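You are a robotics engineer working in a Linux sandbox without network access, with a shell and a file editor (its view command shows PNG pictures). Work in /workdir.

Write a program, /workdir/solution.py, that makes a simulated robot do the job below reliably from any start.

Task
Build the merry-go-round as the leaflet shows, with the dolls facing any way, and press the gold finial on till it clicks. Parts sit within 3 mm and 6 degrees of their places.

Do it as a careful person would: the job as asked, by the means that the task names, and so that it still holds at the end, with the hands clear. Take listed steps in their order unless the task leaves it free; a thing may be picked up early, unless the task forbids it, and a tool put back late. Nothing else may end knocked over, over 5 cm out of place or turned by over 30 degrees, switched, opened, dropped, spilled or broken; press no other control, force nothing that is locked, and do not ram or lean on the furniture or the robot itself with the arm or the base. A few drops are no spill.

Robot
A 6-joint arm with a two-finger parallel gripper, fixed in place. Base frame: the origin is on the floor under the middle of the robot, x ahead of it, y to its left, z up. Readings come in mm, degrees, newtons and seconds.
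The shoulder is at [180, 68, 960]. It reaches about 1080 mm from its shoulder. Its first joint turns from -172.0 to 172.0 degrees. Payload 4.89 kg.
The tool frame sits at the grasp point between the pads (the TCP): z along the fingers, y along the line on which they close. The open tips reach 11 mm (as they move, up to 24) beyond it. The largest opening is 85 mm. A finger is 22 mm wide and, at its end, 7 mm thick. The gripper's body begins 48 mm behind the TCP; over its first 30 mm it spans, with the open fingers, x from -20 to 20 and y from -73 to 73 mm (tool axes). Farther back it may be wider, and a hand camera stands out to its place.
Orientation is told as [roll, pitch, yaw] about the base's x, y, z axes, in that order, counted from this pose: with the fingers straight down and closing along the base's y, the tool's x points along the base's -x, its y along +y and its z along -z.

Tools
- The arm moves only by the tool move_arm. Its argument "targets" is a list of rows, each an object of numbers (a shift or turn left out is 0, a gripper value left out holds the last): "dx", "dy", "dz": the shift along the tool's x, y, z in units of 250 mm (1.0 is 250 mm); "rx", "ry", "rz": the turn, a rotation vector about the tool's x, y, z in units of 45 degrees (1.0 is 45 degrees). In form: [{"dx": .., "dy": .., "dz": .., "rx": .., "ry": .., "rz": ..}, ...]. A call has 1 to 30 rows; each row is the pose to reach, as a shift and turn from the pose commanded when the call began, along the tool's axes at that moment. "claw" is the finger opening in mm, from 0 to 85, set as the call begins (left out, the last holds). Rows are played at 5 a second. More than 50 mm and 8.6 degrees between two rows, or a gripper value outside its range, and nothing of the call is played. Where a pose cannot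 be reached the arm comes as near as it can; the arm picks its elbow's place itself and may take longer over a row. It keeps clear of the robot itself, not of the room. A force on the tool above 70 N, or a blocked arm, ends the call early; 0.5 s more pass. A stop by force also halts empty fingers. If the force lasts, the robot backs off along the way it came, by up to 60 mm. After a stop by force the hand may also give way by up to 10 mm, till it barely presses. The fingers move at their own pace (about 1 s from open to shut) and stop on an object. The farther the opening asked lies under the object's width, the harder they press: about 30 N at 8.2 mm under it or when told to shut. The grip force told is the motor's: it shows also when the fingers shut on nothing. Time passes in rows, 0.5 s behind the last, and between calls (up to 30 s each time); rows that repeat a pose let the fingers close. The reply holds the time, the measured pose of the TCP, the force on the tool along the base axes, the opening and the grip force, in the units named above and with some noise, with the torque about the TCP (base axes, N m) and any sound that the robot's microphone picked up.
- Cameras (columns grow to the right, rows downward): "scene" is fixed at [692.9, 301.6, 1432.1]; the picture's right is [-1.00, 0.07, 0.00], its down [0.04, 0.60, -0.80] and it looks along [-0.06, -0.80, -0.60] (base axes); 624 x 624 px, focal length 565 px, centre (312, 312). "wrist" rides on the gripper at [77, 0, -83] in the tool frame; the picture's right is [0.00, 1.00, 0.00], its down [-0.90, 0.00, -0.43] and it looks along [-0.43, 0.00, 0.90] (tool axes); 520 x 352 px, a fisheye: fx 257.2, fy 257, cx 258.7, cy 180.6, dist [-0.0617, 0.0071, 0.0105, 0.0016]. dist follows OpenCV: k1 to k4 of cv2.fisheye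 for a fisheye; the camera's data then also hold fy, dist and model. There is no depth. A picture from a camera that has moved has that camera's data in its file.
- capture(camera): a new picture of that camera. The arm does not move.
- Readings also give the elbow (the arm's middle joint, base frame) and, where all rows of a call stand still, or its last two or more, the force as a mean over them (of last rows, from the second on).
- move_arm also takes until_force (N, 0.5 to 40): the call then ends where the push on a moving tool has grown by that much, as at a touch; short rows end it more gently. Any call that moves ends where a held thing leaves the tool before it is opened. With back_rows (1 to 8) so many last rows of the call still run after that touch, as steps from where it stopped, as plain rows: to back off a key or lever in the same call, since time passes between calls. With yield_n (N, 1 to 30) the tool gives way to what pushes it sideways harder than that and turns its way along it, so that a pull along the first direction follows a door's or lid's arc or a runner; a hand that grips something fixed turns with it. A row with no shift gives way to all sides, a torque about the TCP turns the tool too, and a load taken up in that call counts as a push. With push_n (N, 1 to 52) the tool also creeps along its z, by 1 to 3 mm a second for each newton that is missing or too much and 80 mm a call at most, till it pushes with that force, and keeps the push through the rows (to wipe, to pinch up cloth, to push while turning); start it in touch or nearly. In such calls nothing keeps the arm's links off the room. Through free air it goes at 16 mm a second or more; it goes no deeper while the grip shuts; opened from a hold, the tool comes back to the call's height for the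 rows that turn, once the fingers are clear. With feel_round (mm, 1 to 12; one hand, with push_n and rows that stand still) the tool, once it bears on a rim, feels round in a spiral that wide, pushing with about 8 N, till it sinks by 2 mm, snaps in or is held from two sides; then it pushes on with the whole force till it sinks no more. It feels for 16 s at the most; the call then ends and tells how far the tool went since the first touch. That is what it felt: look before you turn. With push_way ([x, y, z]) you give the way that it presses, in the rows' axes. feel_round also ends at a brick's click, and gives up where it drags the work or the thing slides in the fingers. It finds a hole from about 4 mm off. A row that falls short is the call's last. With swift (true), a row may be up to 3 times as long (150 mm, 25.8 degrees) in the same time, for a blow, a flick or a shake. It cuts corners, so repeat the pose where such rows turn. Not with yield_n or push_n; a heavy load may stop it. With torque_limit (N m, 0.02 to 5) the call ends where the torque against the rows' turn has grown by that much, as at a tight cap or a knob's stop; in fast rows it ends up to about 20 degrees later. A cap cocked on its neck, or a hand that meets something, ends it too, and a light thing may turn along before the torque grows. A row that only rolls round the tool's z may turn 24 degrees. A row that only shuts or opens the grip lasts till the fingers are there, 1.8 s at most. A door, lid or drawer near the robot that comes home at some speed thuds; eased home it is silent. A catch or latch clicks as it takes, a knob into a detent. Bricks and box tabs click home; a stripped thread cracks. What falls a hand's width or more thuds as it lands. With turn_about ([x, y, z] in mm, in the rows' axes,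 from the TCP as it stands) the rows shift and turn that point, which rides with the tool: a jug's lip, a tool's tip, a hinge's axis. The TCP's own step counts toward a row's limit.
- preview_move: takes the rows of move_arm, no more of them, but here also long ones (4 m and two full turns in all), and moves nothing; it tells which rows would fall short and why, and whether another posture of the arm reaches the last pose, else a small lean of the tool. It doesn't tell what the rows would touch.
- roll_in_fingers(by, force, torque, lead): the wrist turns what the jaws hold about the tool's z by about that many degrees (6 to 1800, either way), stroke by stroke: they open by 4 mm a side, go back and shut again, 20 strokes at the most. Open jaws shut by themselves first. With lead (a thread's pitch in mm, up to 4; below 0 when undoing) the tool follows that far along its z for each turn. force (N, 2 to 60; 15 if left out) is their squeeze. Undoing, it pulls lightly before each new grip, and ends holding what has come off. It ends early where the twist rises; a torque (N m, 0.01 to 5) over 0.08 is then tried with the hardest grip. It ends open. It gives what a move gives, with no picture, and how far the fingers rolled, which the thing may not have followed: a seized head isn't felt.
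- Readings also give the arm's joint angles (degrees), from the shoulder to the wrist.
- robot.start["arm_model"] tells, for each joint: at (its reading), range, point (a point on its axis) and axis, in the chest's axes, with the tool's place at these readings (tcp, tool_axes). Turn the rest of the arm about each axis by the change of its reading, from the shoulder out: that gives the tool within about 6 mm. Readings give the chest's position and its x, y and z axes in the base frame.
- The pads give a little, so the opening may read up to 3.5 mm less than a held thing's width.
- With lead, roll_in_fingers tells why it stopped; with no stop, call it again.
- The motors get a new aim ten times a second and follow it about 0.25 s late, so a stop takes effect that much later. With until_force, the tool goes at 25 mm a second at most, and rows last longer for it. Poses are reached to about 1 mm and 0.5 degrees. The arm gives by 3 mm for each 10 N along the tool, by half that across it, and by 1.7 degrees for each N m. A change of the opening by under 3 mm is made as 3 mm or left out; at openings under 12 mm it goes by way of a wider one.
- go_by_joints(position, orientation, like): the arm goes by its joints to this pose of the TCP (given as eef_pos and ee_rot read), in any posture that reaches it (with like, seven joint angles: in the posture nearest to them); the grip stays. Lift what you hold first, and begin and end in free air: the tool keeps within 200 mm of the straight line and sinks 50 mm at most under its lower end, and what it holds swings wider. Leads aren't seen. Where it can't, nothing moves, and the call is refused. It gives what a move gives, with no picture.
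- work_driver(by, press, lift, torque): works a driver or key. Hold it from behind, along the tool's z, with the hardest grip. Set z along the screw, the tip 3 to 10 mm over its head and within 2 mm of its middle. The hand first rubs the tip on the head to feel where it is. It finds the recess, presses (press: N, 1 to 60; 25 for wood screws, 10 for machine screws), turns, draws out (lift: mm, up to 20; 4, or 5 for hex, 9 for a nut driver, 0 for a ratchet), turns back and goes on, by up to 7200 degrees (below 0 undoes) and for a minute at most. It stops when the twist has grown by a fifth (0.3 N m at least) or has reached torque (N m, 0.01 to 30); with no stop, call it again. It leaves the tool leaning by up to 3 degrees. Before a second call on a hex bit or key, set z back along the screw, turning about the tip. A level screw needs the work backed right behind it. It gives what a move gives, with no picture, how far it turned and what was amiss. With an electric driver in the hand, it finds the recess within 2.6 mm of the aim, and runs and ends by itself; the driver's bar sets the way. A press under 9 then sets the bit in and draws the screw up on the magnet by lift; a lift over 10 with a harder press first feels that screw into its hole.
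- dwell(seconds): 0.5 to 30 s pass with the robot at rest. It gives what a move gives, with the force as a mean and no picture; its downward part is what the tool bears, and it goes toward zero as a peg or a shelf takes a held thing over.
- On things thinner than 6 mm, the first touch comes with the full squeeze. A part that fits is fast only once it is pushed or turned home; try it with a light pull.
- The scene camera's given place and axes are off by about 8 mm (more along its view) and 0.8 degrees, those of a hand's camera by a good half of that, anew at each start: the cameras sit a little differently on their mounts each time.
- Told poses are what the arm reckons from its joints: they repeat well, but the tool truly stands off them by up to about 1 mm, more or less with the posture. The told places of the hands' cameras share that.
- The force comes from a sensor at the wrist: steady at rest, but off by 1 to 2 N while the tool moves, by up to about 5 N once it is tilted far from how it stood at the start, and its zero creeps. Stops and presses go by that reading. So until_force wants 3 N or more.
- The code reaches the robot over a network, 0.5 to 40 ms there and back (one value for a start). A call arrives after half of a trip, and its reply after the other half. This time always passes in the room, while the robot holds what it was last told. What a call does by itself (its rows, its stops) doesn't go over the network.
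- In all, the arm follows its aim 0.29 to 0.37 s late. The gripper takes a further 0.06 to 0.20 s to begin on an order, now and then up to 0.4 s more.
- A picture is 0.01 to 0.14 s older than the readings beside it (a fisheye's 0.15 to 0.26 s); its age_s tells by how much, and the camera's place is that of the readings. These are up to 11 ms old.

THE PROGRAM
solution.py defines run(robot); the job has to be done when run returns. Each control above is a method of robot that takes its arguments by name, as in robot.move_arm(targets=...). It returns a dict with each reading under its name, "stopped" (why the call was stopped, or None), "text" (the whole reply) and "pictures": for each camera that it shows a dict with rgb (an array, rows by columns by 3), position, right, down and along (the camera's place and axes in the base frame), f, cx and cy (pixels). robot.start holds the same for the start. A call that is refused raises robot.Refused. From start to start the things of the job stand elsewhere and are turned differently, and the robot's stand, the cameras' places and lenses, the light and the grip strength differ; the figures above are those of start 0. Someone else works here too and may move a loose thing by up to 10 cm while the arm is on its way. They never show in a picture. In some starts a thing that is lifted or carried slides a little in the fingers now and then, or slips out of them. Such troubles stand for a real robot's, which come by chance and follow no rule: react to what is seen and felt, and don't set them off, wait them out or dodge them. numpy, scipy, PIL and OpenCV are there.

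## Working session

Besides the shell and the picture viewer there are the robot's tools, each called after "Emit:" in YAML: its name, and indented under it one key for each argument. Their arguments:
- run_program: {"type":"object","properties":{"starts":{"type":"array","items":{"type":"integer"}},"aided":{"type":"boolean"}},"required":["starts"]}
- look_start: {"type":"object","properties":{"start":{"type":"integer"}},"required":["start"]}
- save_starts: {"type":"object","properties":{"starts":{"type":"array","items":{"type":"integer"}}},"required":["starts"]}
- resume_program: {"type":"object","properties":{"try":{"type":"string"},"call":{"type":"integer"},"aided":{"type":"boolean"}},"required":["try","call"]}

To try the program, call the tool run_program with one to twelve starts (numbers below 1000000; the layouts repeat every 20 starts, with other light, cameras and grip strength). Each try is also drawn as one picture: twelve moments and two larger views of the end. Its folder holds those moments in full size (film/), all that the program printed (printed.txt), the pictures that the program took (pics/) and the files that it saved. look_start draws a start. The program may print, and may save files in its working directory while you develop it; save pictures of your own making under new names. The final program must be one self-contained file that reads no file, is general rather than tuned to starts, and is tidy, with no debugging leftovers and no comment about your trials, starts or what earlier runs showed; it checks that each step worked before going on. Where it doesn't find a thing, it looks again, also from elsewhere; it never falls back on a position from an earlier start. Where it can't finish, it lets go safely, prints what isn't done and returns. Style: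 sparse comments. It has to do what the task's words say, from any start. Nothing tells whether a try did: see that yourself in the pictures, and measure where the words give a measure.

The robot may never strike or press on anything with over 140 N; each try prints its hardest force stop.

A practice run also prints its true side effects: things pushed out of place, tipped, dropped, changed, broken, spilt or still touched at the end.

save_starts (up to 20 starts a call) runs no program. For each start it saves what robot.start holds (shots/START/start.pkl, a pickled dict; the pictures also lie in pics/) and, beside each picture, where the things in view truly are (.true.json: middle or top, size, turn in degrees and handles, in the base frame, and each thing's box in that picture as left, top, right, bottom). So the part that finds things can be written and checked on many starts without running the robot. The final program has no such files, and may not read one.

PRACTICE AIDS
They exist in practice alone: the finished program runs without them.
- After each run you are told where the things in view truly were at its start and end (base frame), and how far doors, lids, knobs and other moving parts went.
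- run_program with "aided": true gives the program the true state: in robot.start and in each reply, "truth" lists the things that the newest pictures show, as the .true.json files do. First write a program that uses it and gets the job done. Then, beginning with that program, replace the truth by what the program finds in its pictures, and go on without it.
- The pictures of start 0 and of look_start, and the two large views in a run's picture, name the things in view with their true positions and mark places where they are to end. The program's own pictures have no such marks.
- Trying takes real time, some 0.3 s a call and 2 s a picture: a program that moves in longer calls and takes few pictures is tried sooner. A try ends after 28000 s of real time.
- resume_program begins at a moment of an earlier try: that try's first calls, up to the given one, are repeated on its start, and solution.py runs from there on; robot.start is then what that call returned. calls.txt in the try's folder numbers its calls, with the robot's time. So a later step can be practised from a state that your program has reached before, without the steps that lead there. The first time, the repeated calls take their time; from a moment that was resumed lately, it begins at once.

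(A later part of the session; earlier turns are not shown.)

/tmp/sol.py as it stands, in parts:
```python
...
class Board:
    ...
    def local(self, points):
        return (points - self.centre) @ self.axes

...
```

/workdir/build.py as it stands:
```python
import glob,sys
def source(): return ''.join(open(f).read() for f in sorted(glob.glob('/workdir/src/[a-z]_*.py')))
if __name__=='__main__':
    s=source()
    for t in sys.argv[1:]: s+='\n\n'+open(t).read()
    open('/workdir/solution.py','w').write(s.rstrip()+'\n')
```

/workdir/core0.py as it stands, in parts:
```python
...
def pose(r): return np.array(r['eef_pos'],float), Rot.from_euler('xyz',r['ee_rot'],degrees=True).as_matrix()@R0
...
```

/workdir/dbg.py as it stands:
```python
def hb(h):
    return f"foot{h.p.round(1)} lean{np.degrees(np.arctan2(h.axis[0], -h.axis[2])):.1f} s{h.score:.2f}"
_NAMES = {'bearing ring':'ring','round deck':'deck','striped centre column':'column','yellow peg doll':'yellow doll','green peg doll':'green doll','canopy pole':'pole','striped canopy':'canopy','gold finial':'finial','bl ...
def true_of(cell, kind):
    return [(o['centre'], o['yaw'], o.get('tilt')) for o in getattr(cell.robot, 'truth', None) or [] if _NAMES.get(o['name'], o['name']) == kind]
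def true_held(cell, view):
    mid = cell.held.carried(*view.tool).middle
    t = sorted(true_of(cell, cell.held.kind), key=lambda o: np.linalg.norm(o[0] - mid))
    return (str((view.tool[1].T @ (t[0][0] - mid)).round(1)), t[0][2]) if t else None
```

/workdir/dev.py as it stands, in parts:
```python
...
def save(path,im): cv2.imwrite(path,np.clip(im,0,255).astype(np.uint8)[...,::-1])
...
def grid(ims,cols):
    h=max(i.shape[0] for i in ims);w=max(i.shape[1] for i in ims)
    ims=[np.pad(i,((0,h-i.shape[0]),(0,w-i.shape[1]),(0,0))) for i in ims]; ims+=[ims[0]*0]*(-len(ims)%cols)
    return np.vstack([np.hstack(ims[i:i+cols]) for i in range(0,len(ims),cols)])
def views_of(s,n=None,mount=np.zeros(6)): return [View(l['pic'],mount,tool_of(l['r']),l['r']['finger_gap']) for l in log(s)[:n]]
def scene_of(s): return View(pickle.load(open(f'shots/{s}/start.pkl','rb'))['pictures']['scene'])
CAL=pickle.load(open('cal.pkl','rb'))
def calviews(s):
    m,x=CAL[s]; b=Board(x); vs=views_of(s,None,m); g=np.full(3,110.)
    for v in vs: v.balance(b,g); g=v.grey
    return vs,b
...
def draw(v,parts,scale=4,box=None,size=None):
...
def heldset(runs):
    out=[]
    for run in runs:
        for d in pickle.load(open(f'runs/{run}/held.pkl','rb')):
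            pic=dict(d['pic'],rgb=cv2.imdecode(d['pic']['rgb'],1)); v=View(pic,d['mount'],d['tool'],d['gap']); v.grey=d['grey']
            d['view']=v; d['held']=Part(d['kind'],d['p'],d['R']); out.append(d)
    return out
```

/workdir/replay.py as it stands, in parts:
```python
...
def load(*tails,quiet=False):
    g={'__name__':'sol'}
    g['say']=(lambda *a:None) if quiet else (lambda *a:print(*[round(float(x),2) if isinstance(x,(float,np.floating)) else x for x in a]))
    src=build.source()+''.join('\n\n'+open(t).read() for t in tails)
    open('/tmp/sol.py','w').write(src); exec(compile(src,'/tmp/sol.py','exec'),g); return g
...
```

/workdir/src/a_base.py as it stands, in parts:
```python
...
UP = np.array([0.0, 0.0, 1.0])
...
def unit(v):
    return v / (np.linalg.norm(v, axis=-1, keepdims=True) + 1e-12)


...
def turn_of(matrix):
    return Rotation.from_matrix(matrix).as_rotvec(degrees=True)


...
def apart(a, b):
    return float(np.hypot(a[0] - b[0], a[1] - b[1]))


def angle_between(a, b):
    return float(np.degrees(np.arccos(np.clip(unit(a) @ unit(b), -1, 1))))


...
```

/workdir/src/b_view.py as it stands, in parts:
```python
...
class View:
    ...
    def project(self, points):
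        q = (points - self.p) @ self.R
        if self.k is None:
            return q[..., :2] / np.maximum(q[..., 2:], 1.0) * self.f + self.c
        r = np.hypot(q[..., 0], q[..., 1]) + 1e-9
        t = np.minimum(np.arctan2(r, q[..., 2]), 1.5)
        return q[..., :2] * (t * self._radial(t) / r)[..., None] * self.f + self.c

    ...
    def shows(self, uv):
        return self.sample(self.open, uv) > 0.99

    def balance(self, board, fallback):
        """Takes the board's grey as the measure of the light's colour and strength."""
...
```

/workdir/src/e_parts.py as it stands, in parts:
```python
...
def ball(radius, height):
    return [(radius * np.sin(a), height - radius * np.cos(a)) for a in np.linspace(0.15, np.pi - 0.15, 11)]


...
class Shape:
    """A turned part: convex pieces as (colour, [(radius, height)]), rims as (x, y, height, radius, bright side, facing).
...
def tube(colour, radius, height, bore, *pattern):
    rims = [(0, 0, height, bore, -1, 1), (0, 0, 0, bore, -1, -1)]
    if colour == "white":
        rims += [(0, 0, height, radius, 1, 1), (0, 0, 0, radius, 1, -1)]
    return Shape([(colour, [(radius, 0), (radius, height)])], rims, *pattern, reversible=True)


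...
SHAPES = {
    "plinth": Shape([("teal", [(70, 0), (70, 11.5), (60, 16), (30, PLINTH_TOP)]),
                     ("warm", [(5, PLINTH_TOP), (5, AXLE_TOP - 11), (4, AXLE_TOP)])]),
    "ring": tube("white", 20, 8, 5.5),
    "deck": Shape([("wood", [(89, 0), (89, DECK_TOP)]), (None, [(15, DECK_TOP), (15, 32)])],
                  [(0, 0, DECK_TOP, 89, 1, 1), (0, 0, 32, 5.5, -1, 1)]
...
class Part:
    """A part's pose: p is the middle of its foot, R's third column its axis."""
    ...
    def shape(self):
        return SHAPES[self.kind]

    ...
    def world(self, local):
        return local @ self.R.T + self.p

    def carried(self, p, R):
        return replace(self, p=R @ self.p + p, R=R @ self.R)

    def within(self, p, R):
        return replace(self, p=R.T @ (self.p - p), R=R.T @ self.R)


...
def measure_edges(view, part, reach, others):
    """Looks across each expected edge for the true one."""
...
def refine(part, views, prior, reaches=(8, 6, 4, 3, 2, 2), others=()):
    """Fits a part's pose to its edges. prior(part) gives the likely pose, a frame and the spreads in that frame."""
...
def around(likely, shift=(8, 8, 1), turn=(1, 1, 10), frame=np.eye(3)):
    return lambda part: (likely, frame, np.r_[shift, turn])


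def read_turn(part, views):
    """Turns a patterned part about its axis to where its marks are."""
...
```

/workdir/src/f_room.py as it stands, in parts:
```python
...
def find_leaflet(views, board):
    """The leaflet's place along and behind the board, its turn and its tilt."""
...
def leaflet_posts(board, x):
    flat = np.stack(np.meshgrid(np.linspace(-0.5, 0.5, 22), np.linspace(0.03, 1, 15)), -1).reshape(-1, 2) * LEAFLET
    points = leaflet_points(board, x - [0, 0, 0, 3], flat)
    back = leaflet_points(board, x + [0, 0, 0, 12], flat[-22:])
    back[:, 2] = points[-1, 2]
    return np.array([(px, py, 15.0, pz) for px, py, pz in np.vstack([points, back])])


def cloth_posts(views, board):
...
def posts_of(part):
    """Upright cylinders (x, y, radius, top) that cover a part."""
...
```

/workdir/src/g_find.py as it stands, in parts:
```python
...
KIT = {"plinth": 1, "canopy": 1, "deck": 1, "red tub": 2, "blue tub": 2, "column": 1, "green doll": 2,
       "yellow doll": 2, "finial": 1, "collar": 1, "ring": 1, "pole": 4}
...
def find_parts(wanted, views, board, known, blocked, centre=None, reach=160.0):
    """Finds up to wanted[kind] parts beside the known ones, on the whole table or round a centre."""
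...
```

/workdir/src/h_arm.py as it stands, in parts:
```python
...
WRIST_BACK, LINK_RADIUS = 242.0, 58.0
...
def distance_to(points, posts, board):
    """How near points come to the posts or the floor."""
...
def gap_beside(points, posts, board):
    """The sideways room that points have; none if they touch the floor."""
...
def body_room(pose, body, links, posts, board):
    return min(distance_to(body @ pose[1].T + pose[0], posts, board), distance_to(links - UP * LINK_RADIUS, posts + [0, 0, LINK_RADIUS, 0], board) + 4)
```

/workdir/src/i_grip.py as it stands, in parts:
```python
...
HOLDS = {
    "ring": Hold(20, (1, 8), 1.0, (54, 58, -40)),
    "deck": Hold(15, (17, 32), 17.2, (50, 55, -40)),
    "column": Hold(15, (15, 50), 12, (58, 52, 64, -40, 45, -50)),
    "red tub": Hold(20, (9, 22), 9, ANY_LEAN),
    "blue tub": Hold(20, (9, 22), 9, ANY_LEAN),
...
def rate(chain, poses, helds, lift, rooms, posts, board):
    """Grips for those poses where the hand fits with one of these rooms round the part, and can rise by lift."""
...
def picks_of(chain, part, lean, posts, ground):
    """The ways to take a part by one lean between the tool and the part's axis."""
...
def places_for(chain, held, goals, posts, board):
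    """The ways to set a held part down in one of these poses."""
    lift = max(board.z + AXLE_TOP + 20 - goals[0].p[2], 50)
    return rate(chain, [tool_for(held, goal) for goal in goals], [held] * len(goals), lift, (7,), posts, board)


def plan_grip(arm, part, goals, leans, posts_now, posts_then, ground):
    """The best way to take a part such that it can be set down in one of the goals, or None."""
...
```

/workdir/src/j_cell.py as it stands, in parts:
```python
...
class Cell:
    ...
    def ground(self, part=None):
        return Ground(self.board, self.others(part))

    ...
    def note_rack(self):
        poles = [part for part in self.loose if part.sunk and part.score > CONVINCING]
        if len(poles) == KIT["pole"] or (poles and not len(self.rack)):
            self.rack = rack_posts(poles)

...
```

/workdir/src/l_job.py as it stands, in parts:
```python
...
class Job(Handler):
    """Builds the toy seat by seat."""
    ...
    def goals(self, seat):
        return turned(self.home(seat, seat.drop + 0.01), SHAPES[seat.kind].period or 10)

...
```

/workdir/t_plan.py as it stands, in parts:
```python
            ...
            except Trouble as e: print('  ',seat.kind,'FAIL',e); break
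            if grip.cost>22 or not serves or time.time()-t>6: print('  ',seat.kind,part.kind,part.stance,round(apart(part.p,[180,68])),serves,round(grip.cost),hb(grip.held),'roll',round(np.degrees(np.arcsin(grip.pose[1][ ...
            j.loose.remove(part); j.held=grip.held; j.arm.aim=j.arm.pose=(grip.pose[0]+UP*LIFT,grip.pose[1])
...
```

View /workdir/v/a.png

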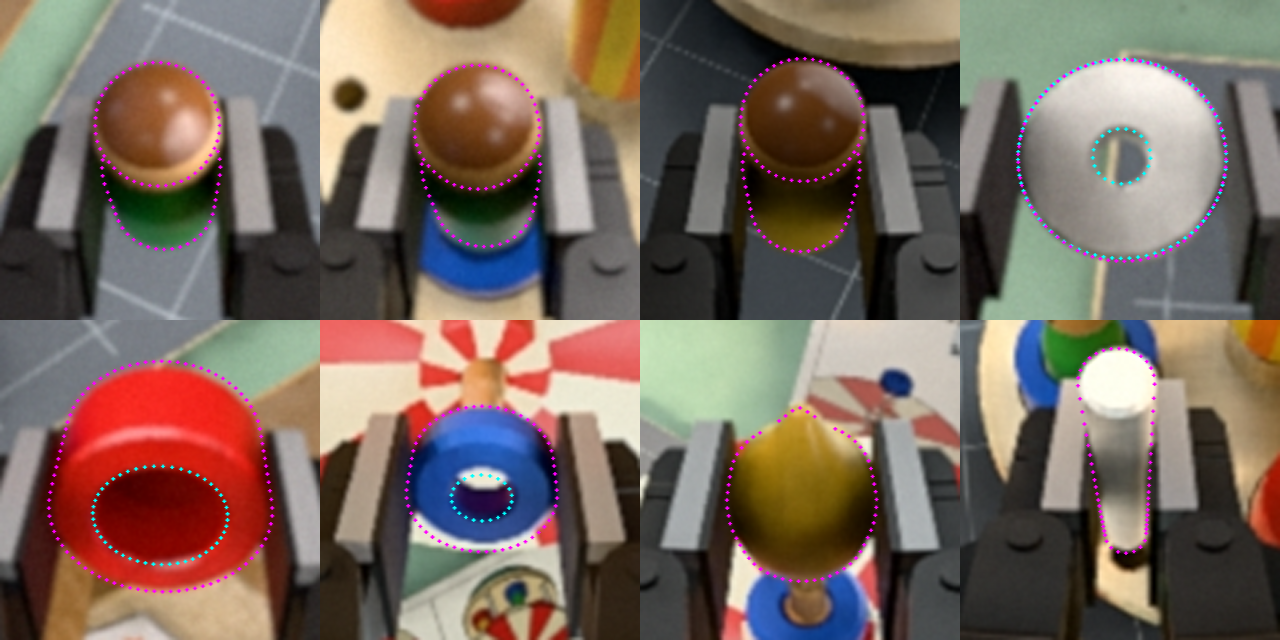

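```bash
cd /workdir; tail -22 runs/012_start4/trace.txt | cut -c1-200; cat > /tmp/a.py <<'E'
from dev import *
D=heldset(['012_start0','012_start1','012_start8','012_start4'])
ims=[]
for d in [d for d in D if d['kind'] in('ring','column','finial') and not d['first']][-4:]:
    v=d['view']; p=d['held'].carried(*v.tool); built=[Part(k,a,b,sunk=s) for k,a,b,s in d['built']]; body=[b for b in built if b.shape.radius>30][-1]
    print(d['kind'],[ (None if e is None else len(e[0])) for e in (measure_edges(v,body,5,[]),measure_edges(v,body,5,[p]),measure_edges(v,body,5,[b for b in built if b is not body]))])
    im=draw(v,[body],scale=1.2,box=[0,0,520,352]); im[cv2.resize(v.open,im.shape[1::-1])<.5]//=2; ims.append(im)
save('v/a.png',grid(ims,2))
E
./py /tmp/a.py
```

```text
  #538 t1013.3 n15 {'until_force': 4} [555.7, -540.8, 945.2] [-0.3, 74.1, 165.9] F [-0.9, -1.3, 1.3] g 26.0 32.9 stopped in row 5: TOUCH   
  sunk [  1.38  -0.11 179.2 ] misses 2
  #539 t1014.6 n3  [552.9, -539.8, 952.0] [-0.4, 74.1, 165.8] F [-1.4, -0.8, 0.3] g 26.0 33.0    
  #540 t1015.7 n2  [554.1, -541.0, 950.9] [0.5, 73.6, 166.6] F [-1.6, -1.1, 0.2] g 26.0 33.5    
  #541 t1016.8 n2  [553.1, -541.0, 949.0] [-0.3, 74.1, 165.9] F [-0.8, -0.8, 0.1] g 26.0 33.3    
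  #542 t1018.0 n2  [554.1, -540.7, 947.9] [-0.3, 74.1, 165.9] F [-0.9, -0.6, 0.8] g 26.0 33.1    
  #543 t1019.1 n2  [553.0, -540.7, 946.7] [-0.3, 74.1, 165.9] F [-1.2, -0.8, 0.6] g 26.0 33.1    
  lined [ -1.32  -0.01 180.7 ] [0.01 0.14 0.  ]
  #544 t1022.0 n15 {'until_force': 4} [552.8, -540.6, 936.6] [-0.3, 74.2, 165.8] F [-1.5, -1.0, 0.5] g 26.0 33.4 stopped in row 12: TOUCH   
  sunk [ -1.5    0.06 170.62] misses 3
  #545 t1023.5 n4 {'until_force': 25} [552.8, -540.4, 936.5] [1.1, 74.1, 167.3] F [-1.2, -2.2, 8.3] g 26.0 33.6    
  #546 t1025.0 n4 {'until_force': 25} [552.8, -540.4, 935.3] [1.4, 74.3, 167.6] F [-1.0, -2.1, 10.7] g 26.0 33.0    
  #547 t1026.5 n4 {'until_force': 25} [552.6, -540.3, 934.4] [1.8, 74.5, 168.0] F [-1.1, -2.5, 15.2] g 26.0 33.6   ['heard: snap'] 
  #548 t1028.7 n1 {'claw': 33.4} [552.6, -540.3, 934.4] [1.5, 74.5, 167.7] F [-1.4, -0.9, 0.8] g 33.2 0.0  MF[-1.37, -1.14, 0.79]  
  #549 t1029.7 n1  [552.6, -540.3, 934.4] [1.5, 74.5, 167.7] F [-1.3, -1.2, 0.7] g 33.2 0.1  MF[-1.3, -1.05, 0.65]  
  #550 t1031.4 n5  [553.7, -541.1, 987.6] [0.6, 73.9, 166.8] F [-1.3, -1.5, 0.3] g 33.2 0.0    
  #551 t1033.1 n1 {'claw': 85.0} [553.7, -541.2, 987.8] [0.6, 73.9, 166.8] F [-1.0, -1.3, 0.9] g 85.2 0.1  MF[-1.14, -1.4, 0.52]  
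  #552 t1034.0 n1  [553.7, -541.2, 987.8] [0.6, 73.9, 166.8] F [-0.9, -1.4, 0.5] g 85.2 0.1  MF[-1.11, -1.43, 0.46]  
  #553 capture
toy canopy [ 565.72 -543.94  855.16] turn -134.09 s 0.46 moved 1.3 | true [([566.0, -544.0, 790.0], 46.0, 0)]
sits finial 0.0 s 0.57 off [-0.02 -0.13  0.75] tilt 2.99 turn 
  #554 t1037.3 n12  [414.7, -391.9, 1049.2] [-0.4, 0.0, 166.2] F [-0.1, 0.4, 0.0] g 85.2 0.0  MF[-0.75, 0.67, 0.04]  
column [280, 280, 247]
ring [48, None, 48]
column [54, 13, 38]
finial [22, 16, 7]
```

View /workdir/v/a.png

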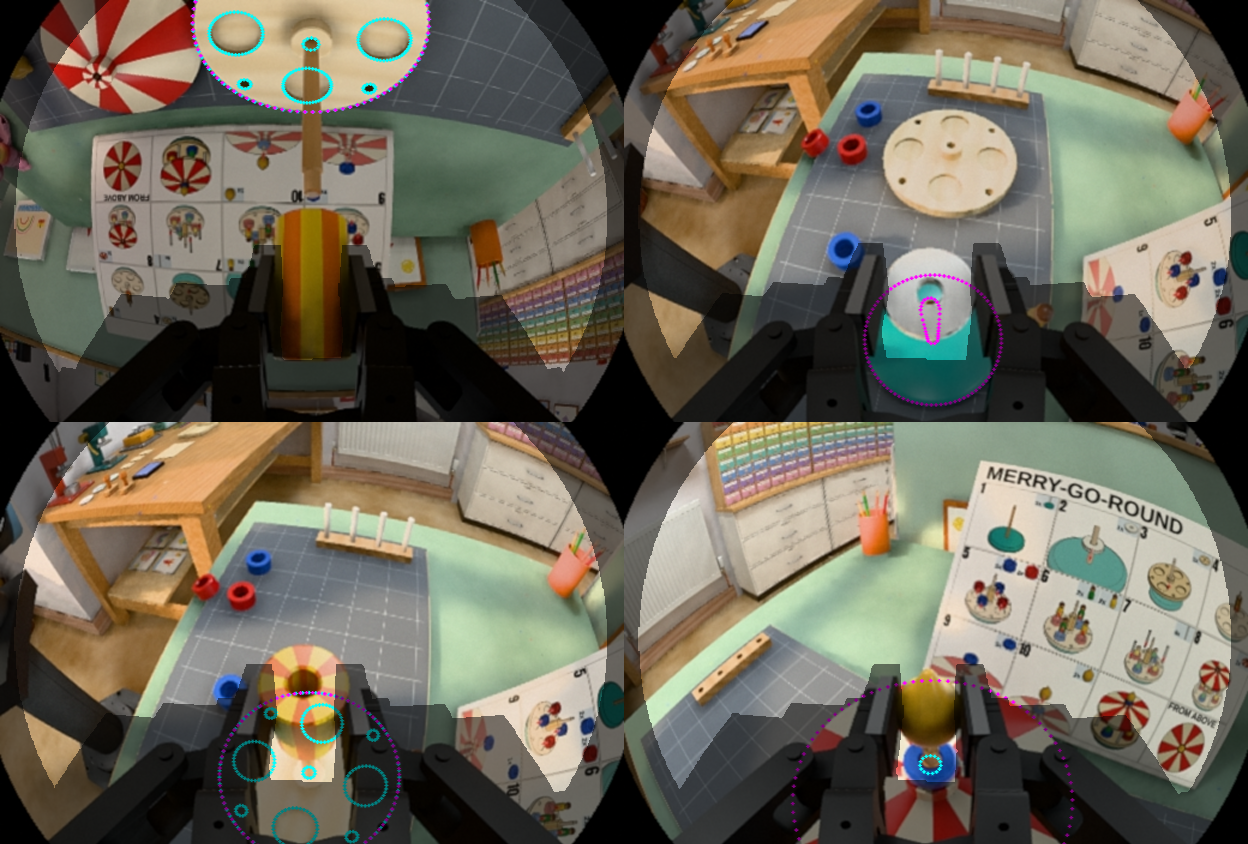

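```bash
cd /workdir; cat > /tmp/a.py <<'E'
from dev import *
import sys
D=[d for d in heldset(['012_start0','012_start1','012_start8','012_start4']) if d['first']]
def frame_of(v,p):
    ray=unit(p.middle-v.p); y=v.tool[1][:,1]; return np.array([ray,y,np.cross(ray,y)]).T
def evalu(kinds,make,x,show=False):
    for k in kinds: SHAPES[k]=make(k,x)
    tot=[];dr=[]
    for d in D:
        if d['kind'] in kinds:
            v=d['view']; p=d['held'].carried(*v.tool); F=frame_of(v,p)
            f=refine(p,[v],around(p,(0.2,0.5,1),(0.3,0.3,0.3),F),(4,3,2)); 
            e=measure_edges(v,f,3,[]); tot.append(((e[3]>0)*np.exp(-0.5*(e[2]/0.6)**2)).sum()/len(e[2]))
            if show:
                g=refine(p,[v],around(p,(5,0.5,1),(0.3,0.3,0.3),F),(4,3,2,2)); dr.append(((g.middle-p.middle)@F).round(1).tolist())
    if show: print(x.round(2),round(np.mean(tot),3),'drift mean',np.mean(dr,0).round(2),'sd',np.std(dr,0).round(2))
    return -np.mean(tot)
def bev(R,b,H): return [(R-b,0),(R-0.3*b,0.3*b),(R,b),(R,H-b),(R-0.3*b,H-0.3*b),(R-b,H)]
def tubm(k,x): return Shape([(k.split()[0],bev(x[0],abs(x[1]),22))],[(0,0,22,x[2],-1,1)])
def ringm(k,x): return Shape([('white',bev(x[0],abs(x[1]),8))],[(0,0,8,x[2],-1,1),(0,0,0,x[2],-1,-1),(0,0,8,x[0]-abs(x[1])*.3,1,1)],reversible=True)
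def dollm(k,x): return Shape([(k.split()[0],[(x[0],0),(x[0],x[1]),(x[2],37)]),('head',ball(x[3],x[4]))])
def colm(k,x): return Shape([('striped',[(x[0],0),(x[0],x[1])])],[(0,0,x[1],x[2],-1,1),(0,0,0,x[2],-1,-1)],60,("orange", 1, 10.5, 56, 15, 30),True)
jobs={'a':[(('red tub','blue tub'),tubm,[20,0.01,12],[-.4,2,.4]),(('ring',),ringm,[20,.01,5.5],[-.4,1,.3])],'b':[(('yellow doll','green doll'),dollm,[11,25,7,9.8,46.2],[-.3,-4,1,.3,.5]),(('column',),colm,[15,56,5.5],[-.3,.7,.3])]}
for kinds,make,x,st in jobs[sys.argv[1]]:
    x=np.array(x,float); print(kinds); evalu(kinds,make,x,True)
    x=minimize(lambda y:evalu(kinds,make,y),x,method='Nelder-Mead',options=dict(initial_simplex=x+np.vstack([0*x,np.diag(st)]),maxfev=70)).x
    evalu(kinds,make,x,True)
E
./py /tmp/a.py a > /tmp/oa & ./py /tmp/a.py b > /tmp/ob; wait; cat /tmp/oa /tmp/ob
```

```text
('red tub', 'blue tub')
[20.    0.01 12.  ] 0.399 drift mean [2.99 0.24 0.16] sd [1.37 0.37 0.22]
[20.26  1.91 12.35] 0.706 drift mean [0.66 0.29 0.33] sd [1.89 0.34 0.23]
('ring',)
[20.    0.01  5.5 ] 0.528 drift mean [2.64 0.3  0.38] sd [1.54 0.34 0.77]
[19.33  0.17  5.46] 0.666 drift mean [-0.98  0.34  0.35] sd [1.63 0.34 0.71]
('yellow doll', 'green doll')
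[11.  25.   7.   9.8 46.2] 0.458 drift mean [ 0.68  0.33 -0.11] sd [3.1  0.36 0.28]
[10.78 19.2   6.01 10.35 45.64] 0.729 drift mean [0.09 0.34 0.15] sd [1.12 0.38 0.31]
('column',)
[15.  56.   5.5] 0.622 drift mean [0.88 0.24 0.06] sd [0.84 0.34 0.22]
[14.95 56.27  5.25] 0.715 drift mean [-0.04  0.26  0.18] sd [0.52 0.36 0.16]
```

```bash
cd /workdir; ls -l --time-style=full-iso runs/012_start*/{solution.py,trace.txt,film.png} | awk '{print $7,$9}'; ls runs/012_start4/pics | wc -l; nproc; cat > /tmp/a.py <<'E'
import pickle,numpy as np
L=pickle.load(open('runs/012_start4/replies.pkl','rb')); t=0; comp=0; mv=0
for nm,k,r in L[1:]:
    if nm=='move_arm':
        d=r['time']-t; t=r['time']; exp=len(k['targets'])*0.2+0.7
        if d-exp>2.5: comp+=d-exp
print(t,comp)
E
./py /tmp/a.py
```

```text
00:00:00.000000000 runs/012_start0/film.png
15:34:47.503194042 runs/012_start0/solution.py
15:54:37.276600923 runs/012_start0/trace.txt
00:00:00.000000000 runs/012_start1/film.png
15:34:46.896558466 runs/012_start1/solution.py
15:55:47.084597788 runs/012_start1/trace.txt
00:00:00.000000000 runs/012_start4/film.png
15:34:46.752837175 runs/012_start4/solution.py
16:04:40.377539445 runs/012_start4/trace.txt
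00:00:00.000000000 runs/012_start8/film.png
15:34:46.856964674 runs/012_start8/solution.py
15:47:20.340620545 runs/012_start8/trace.txt
190
2
1037.3 98.2000000000002
```

```bash
cd /workdir; cat > ed.py <<'E'
def sub(f,a,b,n=1):
    p='/workdir/src/'+f+'.py'; s=open(p).read()
    assert s.count(a)==n,(f,s.count(a),a[:80])
    open(p,'w').write(s.replace(a,b))
E
cat > /tmp/e.py <<'E'
from ed import sub
# shapes
sub('e_parts','''    return Shape([(colour, [(20, 0), (20, 22)])], [(0, 0, 22, 12, -1, 1)])''',
 '''    return Shape([(colour, [(18.3, 0), (19.6, 0.6), (20.1, 2), (20.1, 20), (19.6, 21.4), (18.3, 22)])], [(0, 0, 22, 12.3, -1, 1)])''')
sub('e_parts','[(11, 0), (11, 25), (7, 37)]), ("head", ball(9.8, 46.2))]','[(10.8, 0), (10.8, 19.2), (6, 37)]), ("head", ball(10.3, 45.7))]')
sub('e_parts','tube("white", 20, 8, 5.5)','tube("white", 19.5, 8, 5.5)')
sub('e_parts','tube("striped", 15, 56, 5.5, 60,','tube("striped", 15, 56.3, 5.3, 60,')
# arm limits
sub('h_arm','''        self.points = np.array(model["point"])''','''        self.limits = np.clip(self.limits, *CLEAR_OF_ITSELF)
        self.points = np.array(model["point"])''')
sub('h_arm','''WRIST_BACK, LINK_RADIUS = 242.0, 58.0
''','''WRIST_BACK, LINK_RADIUS = 242.0, 58.0
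CLEAR_OF_ITSELF = np.array([[-112, -180, 0, -180, 12, -180], [180, 180, 180, 245, 151, 180]])[..., None]
''')
sub('h_arm','''        spare = np.minimum(q - self.limits[:, 0], self.limits[:, 1] - q).min(1)
        spare = np.minimum(spare, 78 - np.abs(np.abs(q[:, 4]) - 90)) - 8
''','''        spare = np.minimum(q - self.limits[:, 0], self.limits[:, 1] - q).min(1) - 8
''')
sub('h_arm','''            stopped = self.reply["stopped"]
            if stopped or np.linalg.norm(self.aim[0] - self.pose[0]) > 4 or "push_n" in options or "yield_n" in options:
                self.aim = self.pose
''','''            stopped = self.reply["stopped"] or ("out of reach" if "out of reach" in self.reply["text"] else None)
            if stopped or "push_n" in options or "yield_n" in options:
                self.aim = self.pose
''')
# costs
sub('i_grip','''def rate(chain, poses, helds, lift, rooms, posts, board):
    """Grips for those poses where the hand fits with one of these rooms round the part, and can rise by lift."""
    width = 2 * HOLDS[helds[0].kind].radius
''','''def rate(chain, poses, helds, lift, rooms, posts, board, slack=0.0):
    """Grips for those poses where the hand fits with one of these rooms round the part, and can rise by lift."""
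    width, posts = 2 * HOLDS[helds[0].kind].radius, posts - [0, 0, slack, slack]
''')
sub('i_grip','''            beside = gap_beside(fingers @ poses[i][1].T + poses[i][0], posts, board)
            room = body_room(poses[i], body, links[i], posts, board) if beside > 1.5 else 0.0
            if room > 3.5:
''','''            beside = gap_beside(fingers @ poses[i][1].T + poses[i][0], posts, board)
            room = body_room(poses[i], body, links[i], posts, board) if beside > 1.5 else 0.0
            if room > 3.5 and distance_to(body @ poses[i][1].T + poses[i][0], posts_of(helds[i].carried(*poses[i])), board) > 3.5 - slack:
''')
sub('i_grip','''def places_for(chain, held, goals, posts, board):''','''def places_for(chain, held, goals, posts, board, slack=0.0):''')
sub('i_grip','''lift, (7,), posts, board)''','''lift, (7,), posts, board, slack)''')
sub('i_grip','''def plan_grip(arm, part, goals, leans, posts_now, posts_then, ground):
    """The best way to take a part such that it can be set down in one of the goals, or None."""
''','''def plan_grip(arm, part, goals, leans, posts, ground):
    """The best way to take a part such that it can be set down in one of the goals, or None."""
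''')
sub('i_grip','''grip.cost + 2.0 * rank + np.linalg.norm(turn_of(grip.pose[1] @ arm.aim[1].T)) / 30)
                 for grip in picks_of(arm.chain, part, lean, posts_now, ground)]''','''grip.cost + 2.0 * rank + arm.dislike(grip.pose) + np.linalg.norm(turn_of(grip.pose[1] @ arm.aim[1].T)) / 30)
                 for grip in picks_of(arm.chain, part, lean, posts, ground)]''')
sub('i_grip','goals, posts_then, ground.board)','goals, posts, ground.board)')
sub('h_arm','''        self.aim = self.pose

    def read(self, reply):''','''        self.aim, self.mishaps = self.pose, []

    def dislike(self, pose):
        """A cost for poses like those in which something went wrong."""
        return sum(12.0 for p, R in self.mishaps if apart(p, pose[0]) < 50 and np.linalg.norm(turn_of(R.T @ pose[1])) < 28)

    def read(self, reply):''')
sub('k_hands','self.posts(), self.posts([part], goals[:1]), self.ground(part))','self.posts([part]), self.ground(part))')
sub('k_hands','* (shape.radius < 1.2 * shape.height)','* int(shape.radius < 1.2 * shape.height)')
sub('k_hands','''        places = places_for(self.arm.chain, held, goals, self.posts(extra=goals[:1]), self.board)
        return min(places, key=lambda place: place.cost + abs(place.roll - roll) / 60).pose if places else None
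''','''        for slack in (0.0, 2.5):
            places = places_for(self.arm.chain, held, goals, self.posts(), self.board, slack)
            if places:
                return min(places, key=lambda place: place.cost + self.arm.dislike(place.pose) + abs(place.roll - roll) / 60).pose
        return None
''')
sub('l_job','''                setbacks[seat] += upset
''','''                self.arm.mishaps.append(self.arm.pose)
                setbacks[seat] += upset
''')
sub('l_job','angle_between(fit.axis, UP) < 5','angle_between(fit.axis, UP) < 6')
# in-hand
sub('k_hands','''        likely = self.held.carried(*view.tool)
        across = view.tool[1][:, 1]
        frame = np.array([np.cross(across, likely.axis), across, likely.axis]).T
        firm = refine(likely, [view], around(likely, (0.8, 0.15, 0.6), (0.3, 0.8, 5), frame), (4, 3, 2, 2))
''','''        likely = self.gripped.carried(*view.tool)
        across = view.tool[1][:, 1]
        frame = np.array([np.cross(across, likely.axis), across, likely.axis]).T
        rise, tilt = (0.3, 0.4) if likely.stance == "upright" else (0.6, 1.5)
        firm = refine(likely, [view], around(likely, (0.7, 0.25, rise), (0.3, tilt, 5), frame), (4, 3, 2, 2))
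''')
sub('k_hands','''say("held", hb(self.held),''','''say("held", hb(self.gripped),''')
sub('k_hands','''        fit = slid if slid.score > firm.score + 0.12 else firm
        self.held = (read_turn(fit, [view]) if fit.kind == "column" else fit).within(*view.tool)
        return fit is slid
''','''        fit = slid if slid.score > 1.3 * firm.score + 0.12 else firm
        self.held = (read_turn(fit, [view]) if fit.kind == "column" else fit).within(*view.tool)
        if fit is slid:
            say("SLID")
            self.gripped = replace(self.held, stance="leaning")
''')
sub('k_hands','''        """Measures the part in the fingers; tells whether it has slid."""''','''        """Measures the part in the fingers: near where it was gripped, unless it has clearly slid."""''')
sub('k_hands','''            self.held = replace(held, p=''','''            self.held = self.gripped = replace(held, p=''')
sub('j_cell','''self.loose, self.built, self.held = [], [], None''','''self.loose, self.built, self.held, self.gripped = [], [], None, None''')
sub('l_job','if grip and grip.cost < 25:','if grip and grip.cost < 16:')
E
./py /tmp/e.py; sed -i 's/grip.cost>22/grip.cost>16/' t_plan.py; (./py t_plan.py 14 0 1 4 12 > /tmp/oa 2>&1 & ./py t_plan.py 16 3 8 11 18 > /tmp/ob 2>&1; wait); cat /tmp/oa /tmp/ob
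```

```text
start 14 {}
   ring ring upright 937 True 20 foot[11.9 -0.  23.2] lean-40.0 s0.75 roll 0 1.0 s
   column finial lying 825 False 17 foot[-11.5   0.   15.1] lean90.0 s0.79 roll -15 1.6 s
   column FAIL the hand cannot get at it
   red tub pole upright 892 False 29 foot[27.  -0.  55.5] lean-30.0 s0.64 roll 0 8.8 s
   red tub red tub leaning 963 True 38 foot[-18.9   0.   26.9] lean56.0 s0.62 roll 0 1.3 s
   yellow doll yellow doll upright 861 True 17 foot[-2.   0.  36.9] lean0.0 s0.69 roll 0 1.0 s
   pole pole upright 709 True 18 foot[-14.9  -0.   59.5] lean15.0 s1.00 roll 0 4.8 s
   pole pole upright 767 True 20 foot[-14.9  -0.   59.5] lean15.0 s0.75 roll 0 3.6 s
start 0 {}
   ring ring upright 976 True 20 foot[-12.1  -0.   22.4] lean54.0 s0.69 roll 0 0.5 s
   pole pole upright 767 True 19 foot[14.9  0.  59.5] lean-15.0 s0.76 roll 0 6.5 s
   pole pole upright 811 True 19 foot[14.9 -0.  59.5] lean-15.0 s0.69 roll 1 4.5 s
start 1 {}
   ring ring upright 858 True 21 foot[11.9 -0.  23.2] lean-40.0 s0.67 roll 0 0.8 s
   column column upright 665 True 22 foot[19.9 -0.  31.7] lean-40.0 s0.84 roll 0 0.5 s
start 4 {}
   ring ring upright 948 True 20 foot[11.9 -0.  23.2] lean-40.0 s0.78 roll 0 1.3 s
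   yellow doll yellow doll upright 816 True 22 foot[-2.  -0.  36.9] lean0.0 s0.70 roll 0 2.3 s
start 12 {}
   ring ring upright 700 True 27 foot[12.4 -0.  23.7] lean-40.0 s0.75 roll 0 0.8 s
   column column lying 775 True 25 foot[-23.7   0.   25.1] lean64.0 s0.86 roll 0 0.3 s
start 16 {}
   ring ring leaning 793 True 17 foot[-13.1  -0.   22.9] lean54.0 s0.73 roll -2 1.1 s
   collar collar leaning 715 True 16 foot[ 9.4  0.  27.3] lean-15.0 s0.82 roll -1 1.7 s
start 3 {'green doll': 1}
   ring ring leaning 652 True 16 foot[-12.1  -0.   22.9] lean54.0 s0.66 roll 1 0.7 s
   green doll FAIL the arm refused a move: 'Rb' object has no attribute 'move_arm'
start 8 {}
   ring ring upright 915 True 17 foot[11.9 -0.  23.7] lean-40.0 s0.83 roll 0 0.7 s
   column column upright 730 True 18 foot[-25.6   0.   24.3] lean52.0 s0.84 roll 0 0.5 s
start 11 {}
   ring ring upright 838 True 25 foot[12.4 -0.  23.7] lean-40.0 s0.80 roll 0 0.7 s
   column column upright 806 True 18 foot[-25.6   0.   24.3] lean52.0 s0.88 roll 1 0.5 s
start 18 {}
   ring ring upright 938 True 24 foot[11.9 -0.  23.2] lean-40.0 s0.77 roll 1 1.0 s
   column column upright 705 True 20 foot[-27.6  -0.   19.5] lean58.0 s0.82 roll 0 1.0 s
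```

```bash
cd /workdir; cat > /tmp/a.py <<'E'
from dev import *
exec(open('dbg.py').read()); say=lambda *a:None
class Rb: Refused=Exception
s=14
vs,b=calviews(s); r=Rb(); r.start=pickle.load(open(f'shots/{s}/start.pkl','rb')); j=Job(r); j.board=b
sc=scene_of(s); sc.balance(b,vs[0].grey)
j.fixtures=np.vstack([leaflet_posts(b,find_leaflet(vs+[sc],b)),cloth_posts(vs,b)])
j.loose=find_parts(KIT,vs,b,[],j.fixtures); j.note_rack()
im=np.full((700,1400,3),255,np.uint8)
def px(p): l=b.local(np.r_[p[:2],0]); return int(700+l[0]),int(400-l[1])
cv2.rectangle(im,(270,230),(1130,570),(128,128,128),1)
for x,y,r_,t in j.posts(): cv2.circle(im,px(np.array([x,y])),int(r_),(int(np.clip((t-748)*2,0,255)),100,100),1)
for p in j.loose:
    cv2.putText(im,p.kind,px(p.middle),0,0.4,(0,0,255))
    if p.kind in('column','red tub','ring'): print(p.kind,p.stance,p.p,p.axis,b.local(p.middle),apart(p.middle,[60,0]))
cv2.circle(im,px(np.array([60.,0])),10,(0,0,0),2)
save('v/a.png',np.vstack([im,np.pad(sc.rgb,((0,0),(0,1400-624),(0,0)))[:500]]))
col=[p for p in j.loose if p.kind=='column'][0]
for lean in (58,52,64,-40,45,-50,90,70,110,55,125,40,140):
    print(lean,[(round(g.cost),g.pose[1][:,2].round(2).tolist()) for g in picks_of(j.arm.chain,col,lean,j.posts([col]),j.ground(col))][:3], len(picks_of(j.arm.chain,col,lean,j.posts([col])[:1],j.ground(col))))
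E
./py /tmp/a.py; python3 - <<'E'
import json,glob,numpy as np
for s in range(20):
    T=json.load(open(f'/workdir/shots/{s}/pics/000_scene.true.json'))['things']
    print(s,[(o['name'][-6:],o['centre'],o['tilt'],round(np.hypot(o['centre'][0]-60,o['centre'][1]))) for o in T if o['tilt']>40 or np.hypot(o['centre'][0]-60,o['centre'][1])>930 and 'pole' not in o['name']])
E
```

```text
red tub upright [ 920.9  -417.1   748.37] [0. 0. 1.] [-242.13  156.23   11.37] 956.635876784039
red tub leaning [1071.5  -295.36  745.34] [0.25 0.   0.97] [-436.71  178.53    7.97] 1056.4184313282344
column lying [ 313.04 -858.98  754.68] [0.74 0.67 0.02] [472.08  40.41   7.16] 883.6207661984474
ring upright [ 447.18 -829.78  749.04] [-0.01  0.01  1.  ] [384.68 113.16   5.04] 915.6340169738811
58 [] 1
52 [] 1
64 [] 1
-40 [] 1
45 [] 1
-50 [] 1
90 [] 2
70 [] 1
110 [] 1
55 [] 1
125 [] 1
40 [] 0
140 [] 1
0 [('g ring', [490.0, -858.0, 752.0], 0, 960)]
1 []
2 []
3 []
4 [('column', [213.0, -850.0, 754.0], 90, 864)]
5 [('g ring', [378.0, -902.0, 752.0], 0, 956)]
6 [('column', [177.0, -756.0, 754.0], 90, 765)]
7 []
8 []
9 []
10 [('g ring', [487.0, -851.0, 752.0], 0, 952)]
11 []
12 [('column', [29.0, -669.0, 754.0], 90, 670)]
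13 []
14 [('column', [335.0, -841.0, 754.0], 90, 885), ('ed tub', [1075.0, -295.0, 756.0], 18, 1057), ('ed tub', [921.0, -416.0, 759.0], 0, 956)]
15 []
16 [('column', [136.0, -700.0, 754.0], 90, 704)]
17 []
18 []
19 []
```

View /workdir/v/a.png

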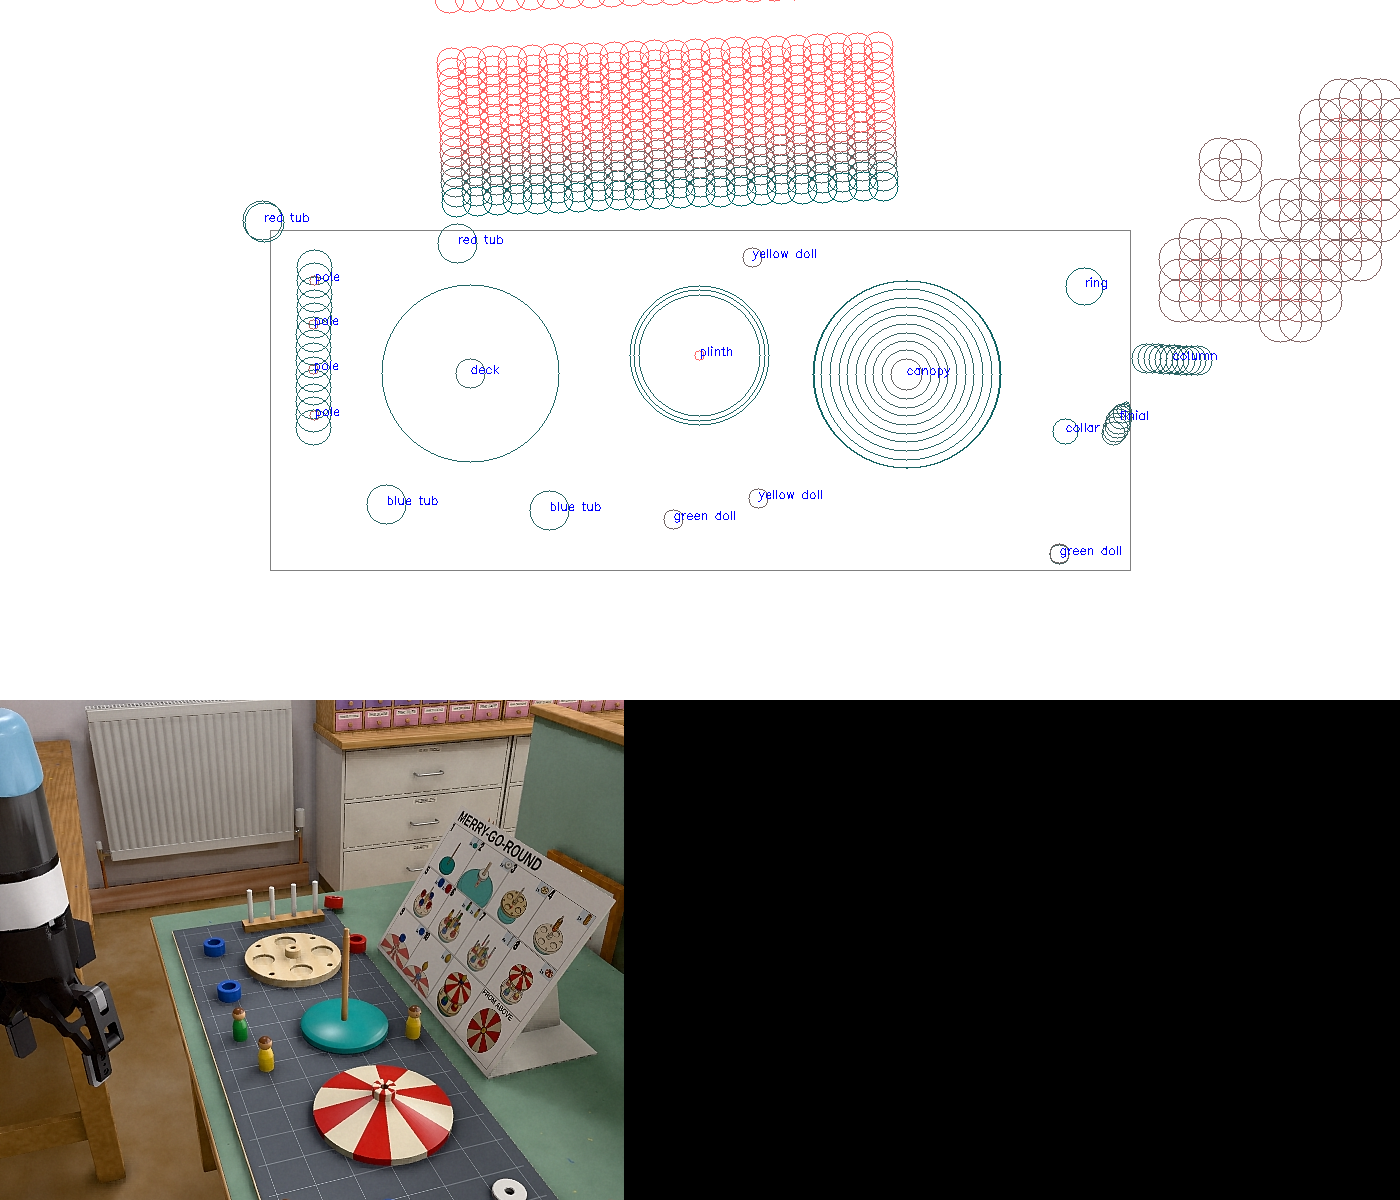

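```bash
cd /workdir; cat > /tmp/a.py <<'E'
from dev import *
s=14
vs,b=calviews(s); P=cloth_posts(vs,b); c=b.world([520,110,0]); ims=[]
for v in sorted([v for v in vs if v.shows(v.project(c[None]))[0]],key=lambda v:np.linalg.norm(v.p-c))[:5]:
    im=cv2.resize(v.rgb,None,fx=1.2,fy=1.2).astype(np.uint8)
    for x,y,r,t in P:
        a,e=(v.project(np.array([[x,y,740],[x,y,t]]))*1.2).astype(int)
        cv2.circle(im,tuple(a.tolist()),1,(0,0,255),-1)
    ims.append(im); print(b.local(v.p))
sc=scene_of(12); ims.append(sc.rgb[200:622])
save('v/a.png',grid(ims,2))
names=set()
for s in range(20):
    for f in glob.glob(f'shots/{s}/pics/*.true.json'):
        names|={o['name'] for o in json.load(open(f))['things']}
print(names)
E
./py /tmp/a.py
```

```text
[263.42 -44.35 290.33]
[176.68 -58.69 326.54]
[   8.39 -122.    339.52]
{'striped centre column', 'round deck', 'bearing ring', 'blue tub', 'yellow peg doll', 'canopy pole', 'green peg doll', 'red tub', 'striped canopy'}
```

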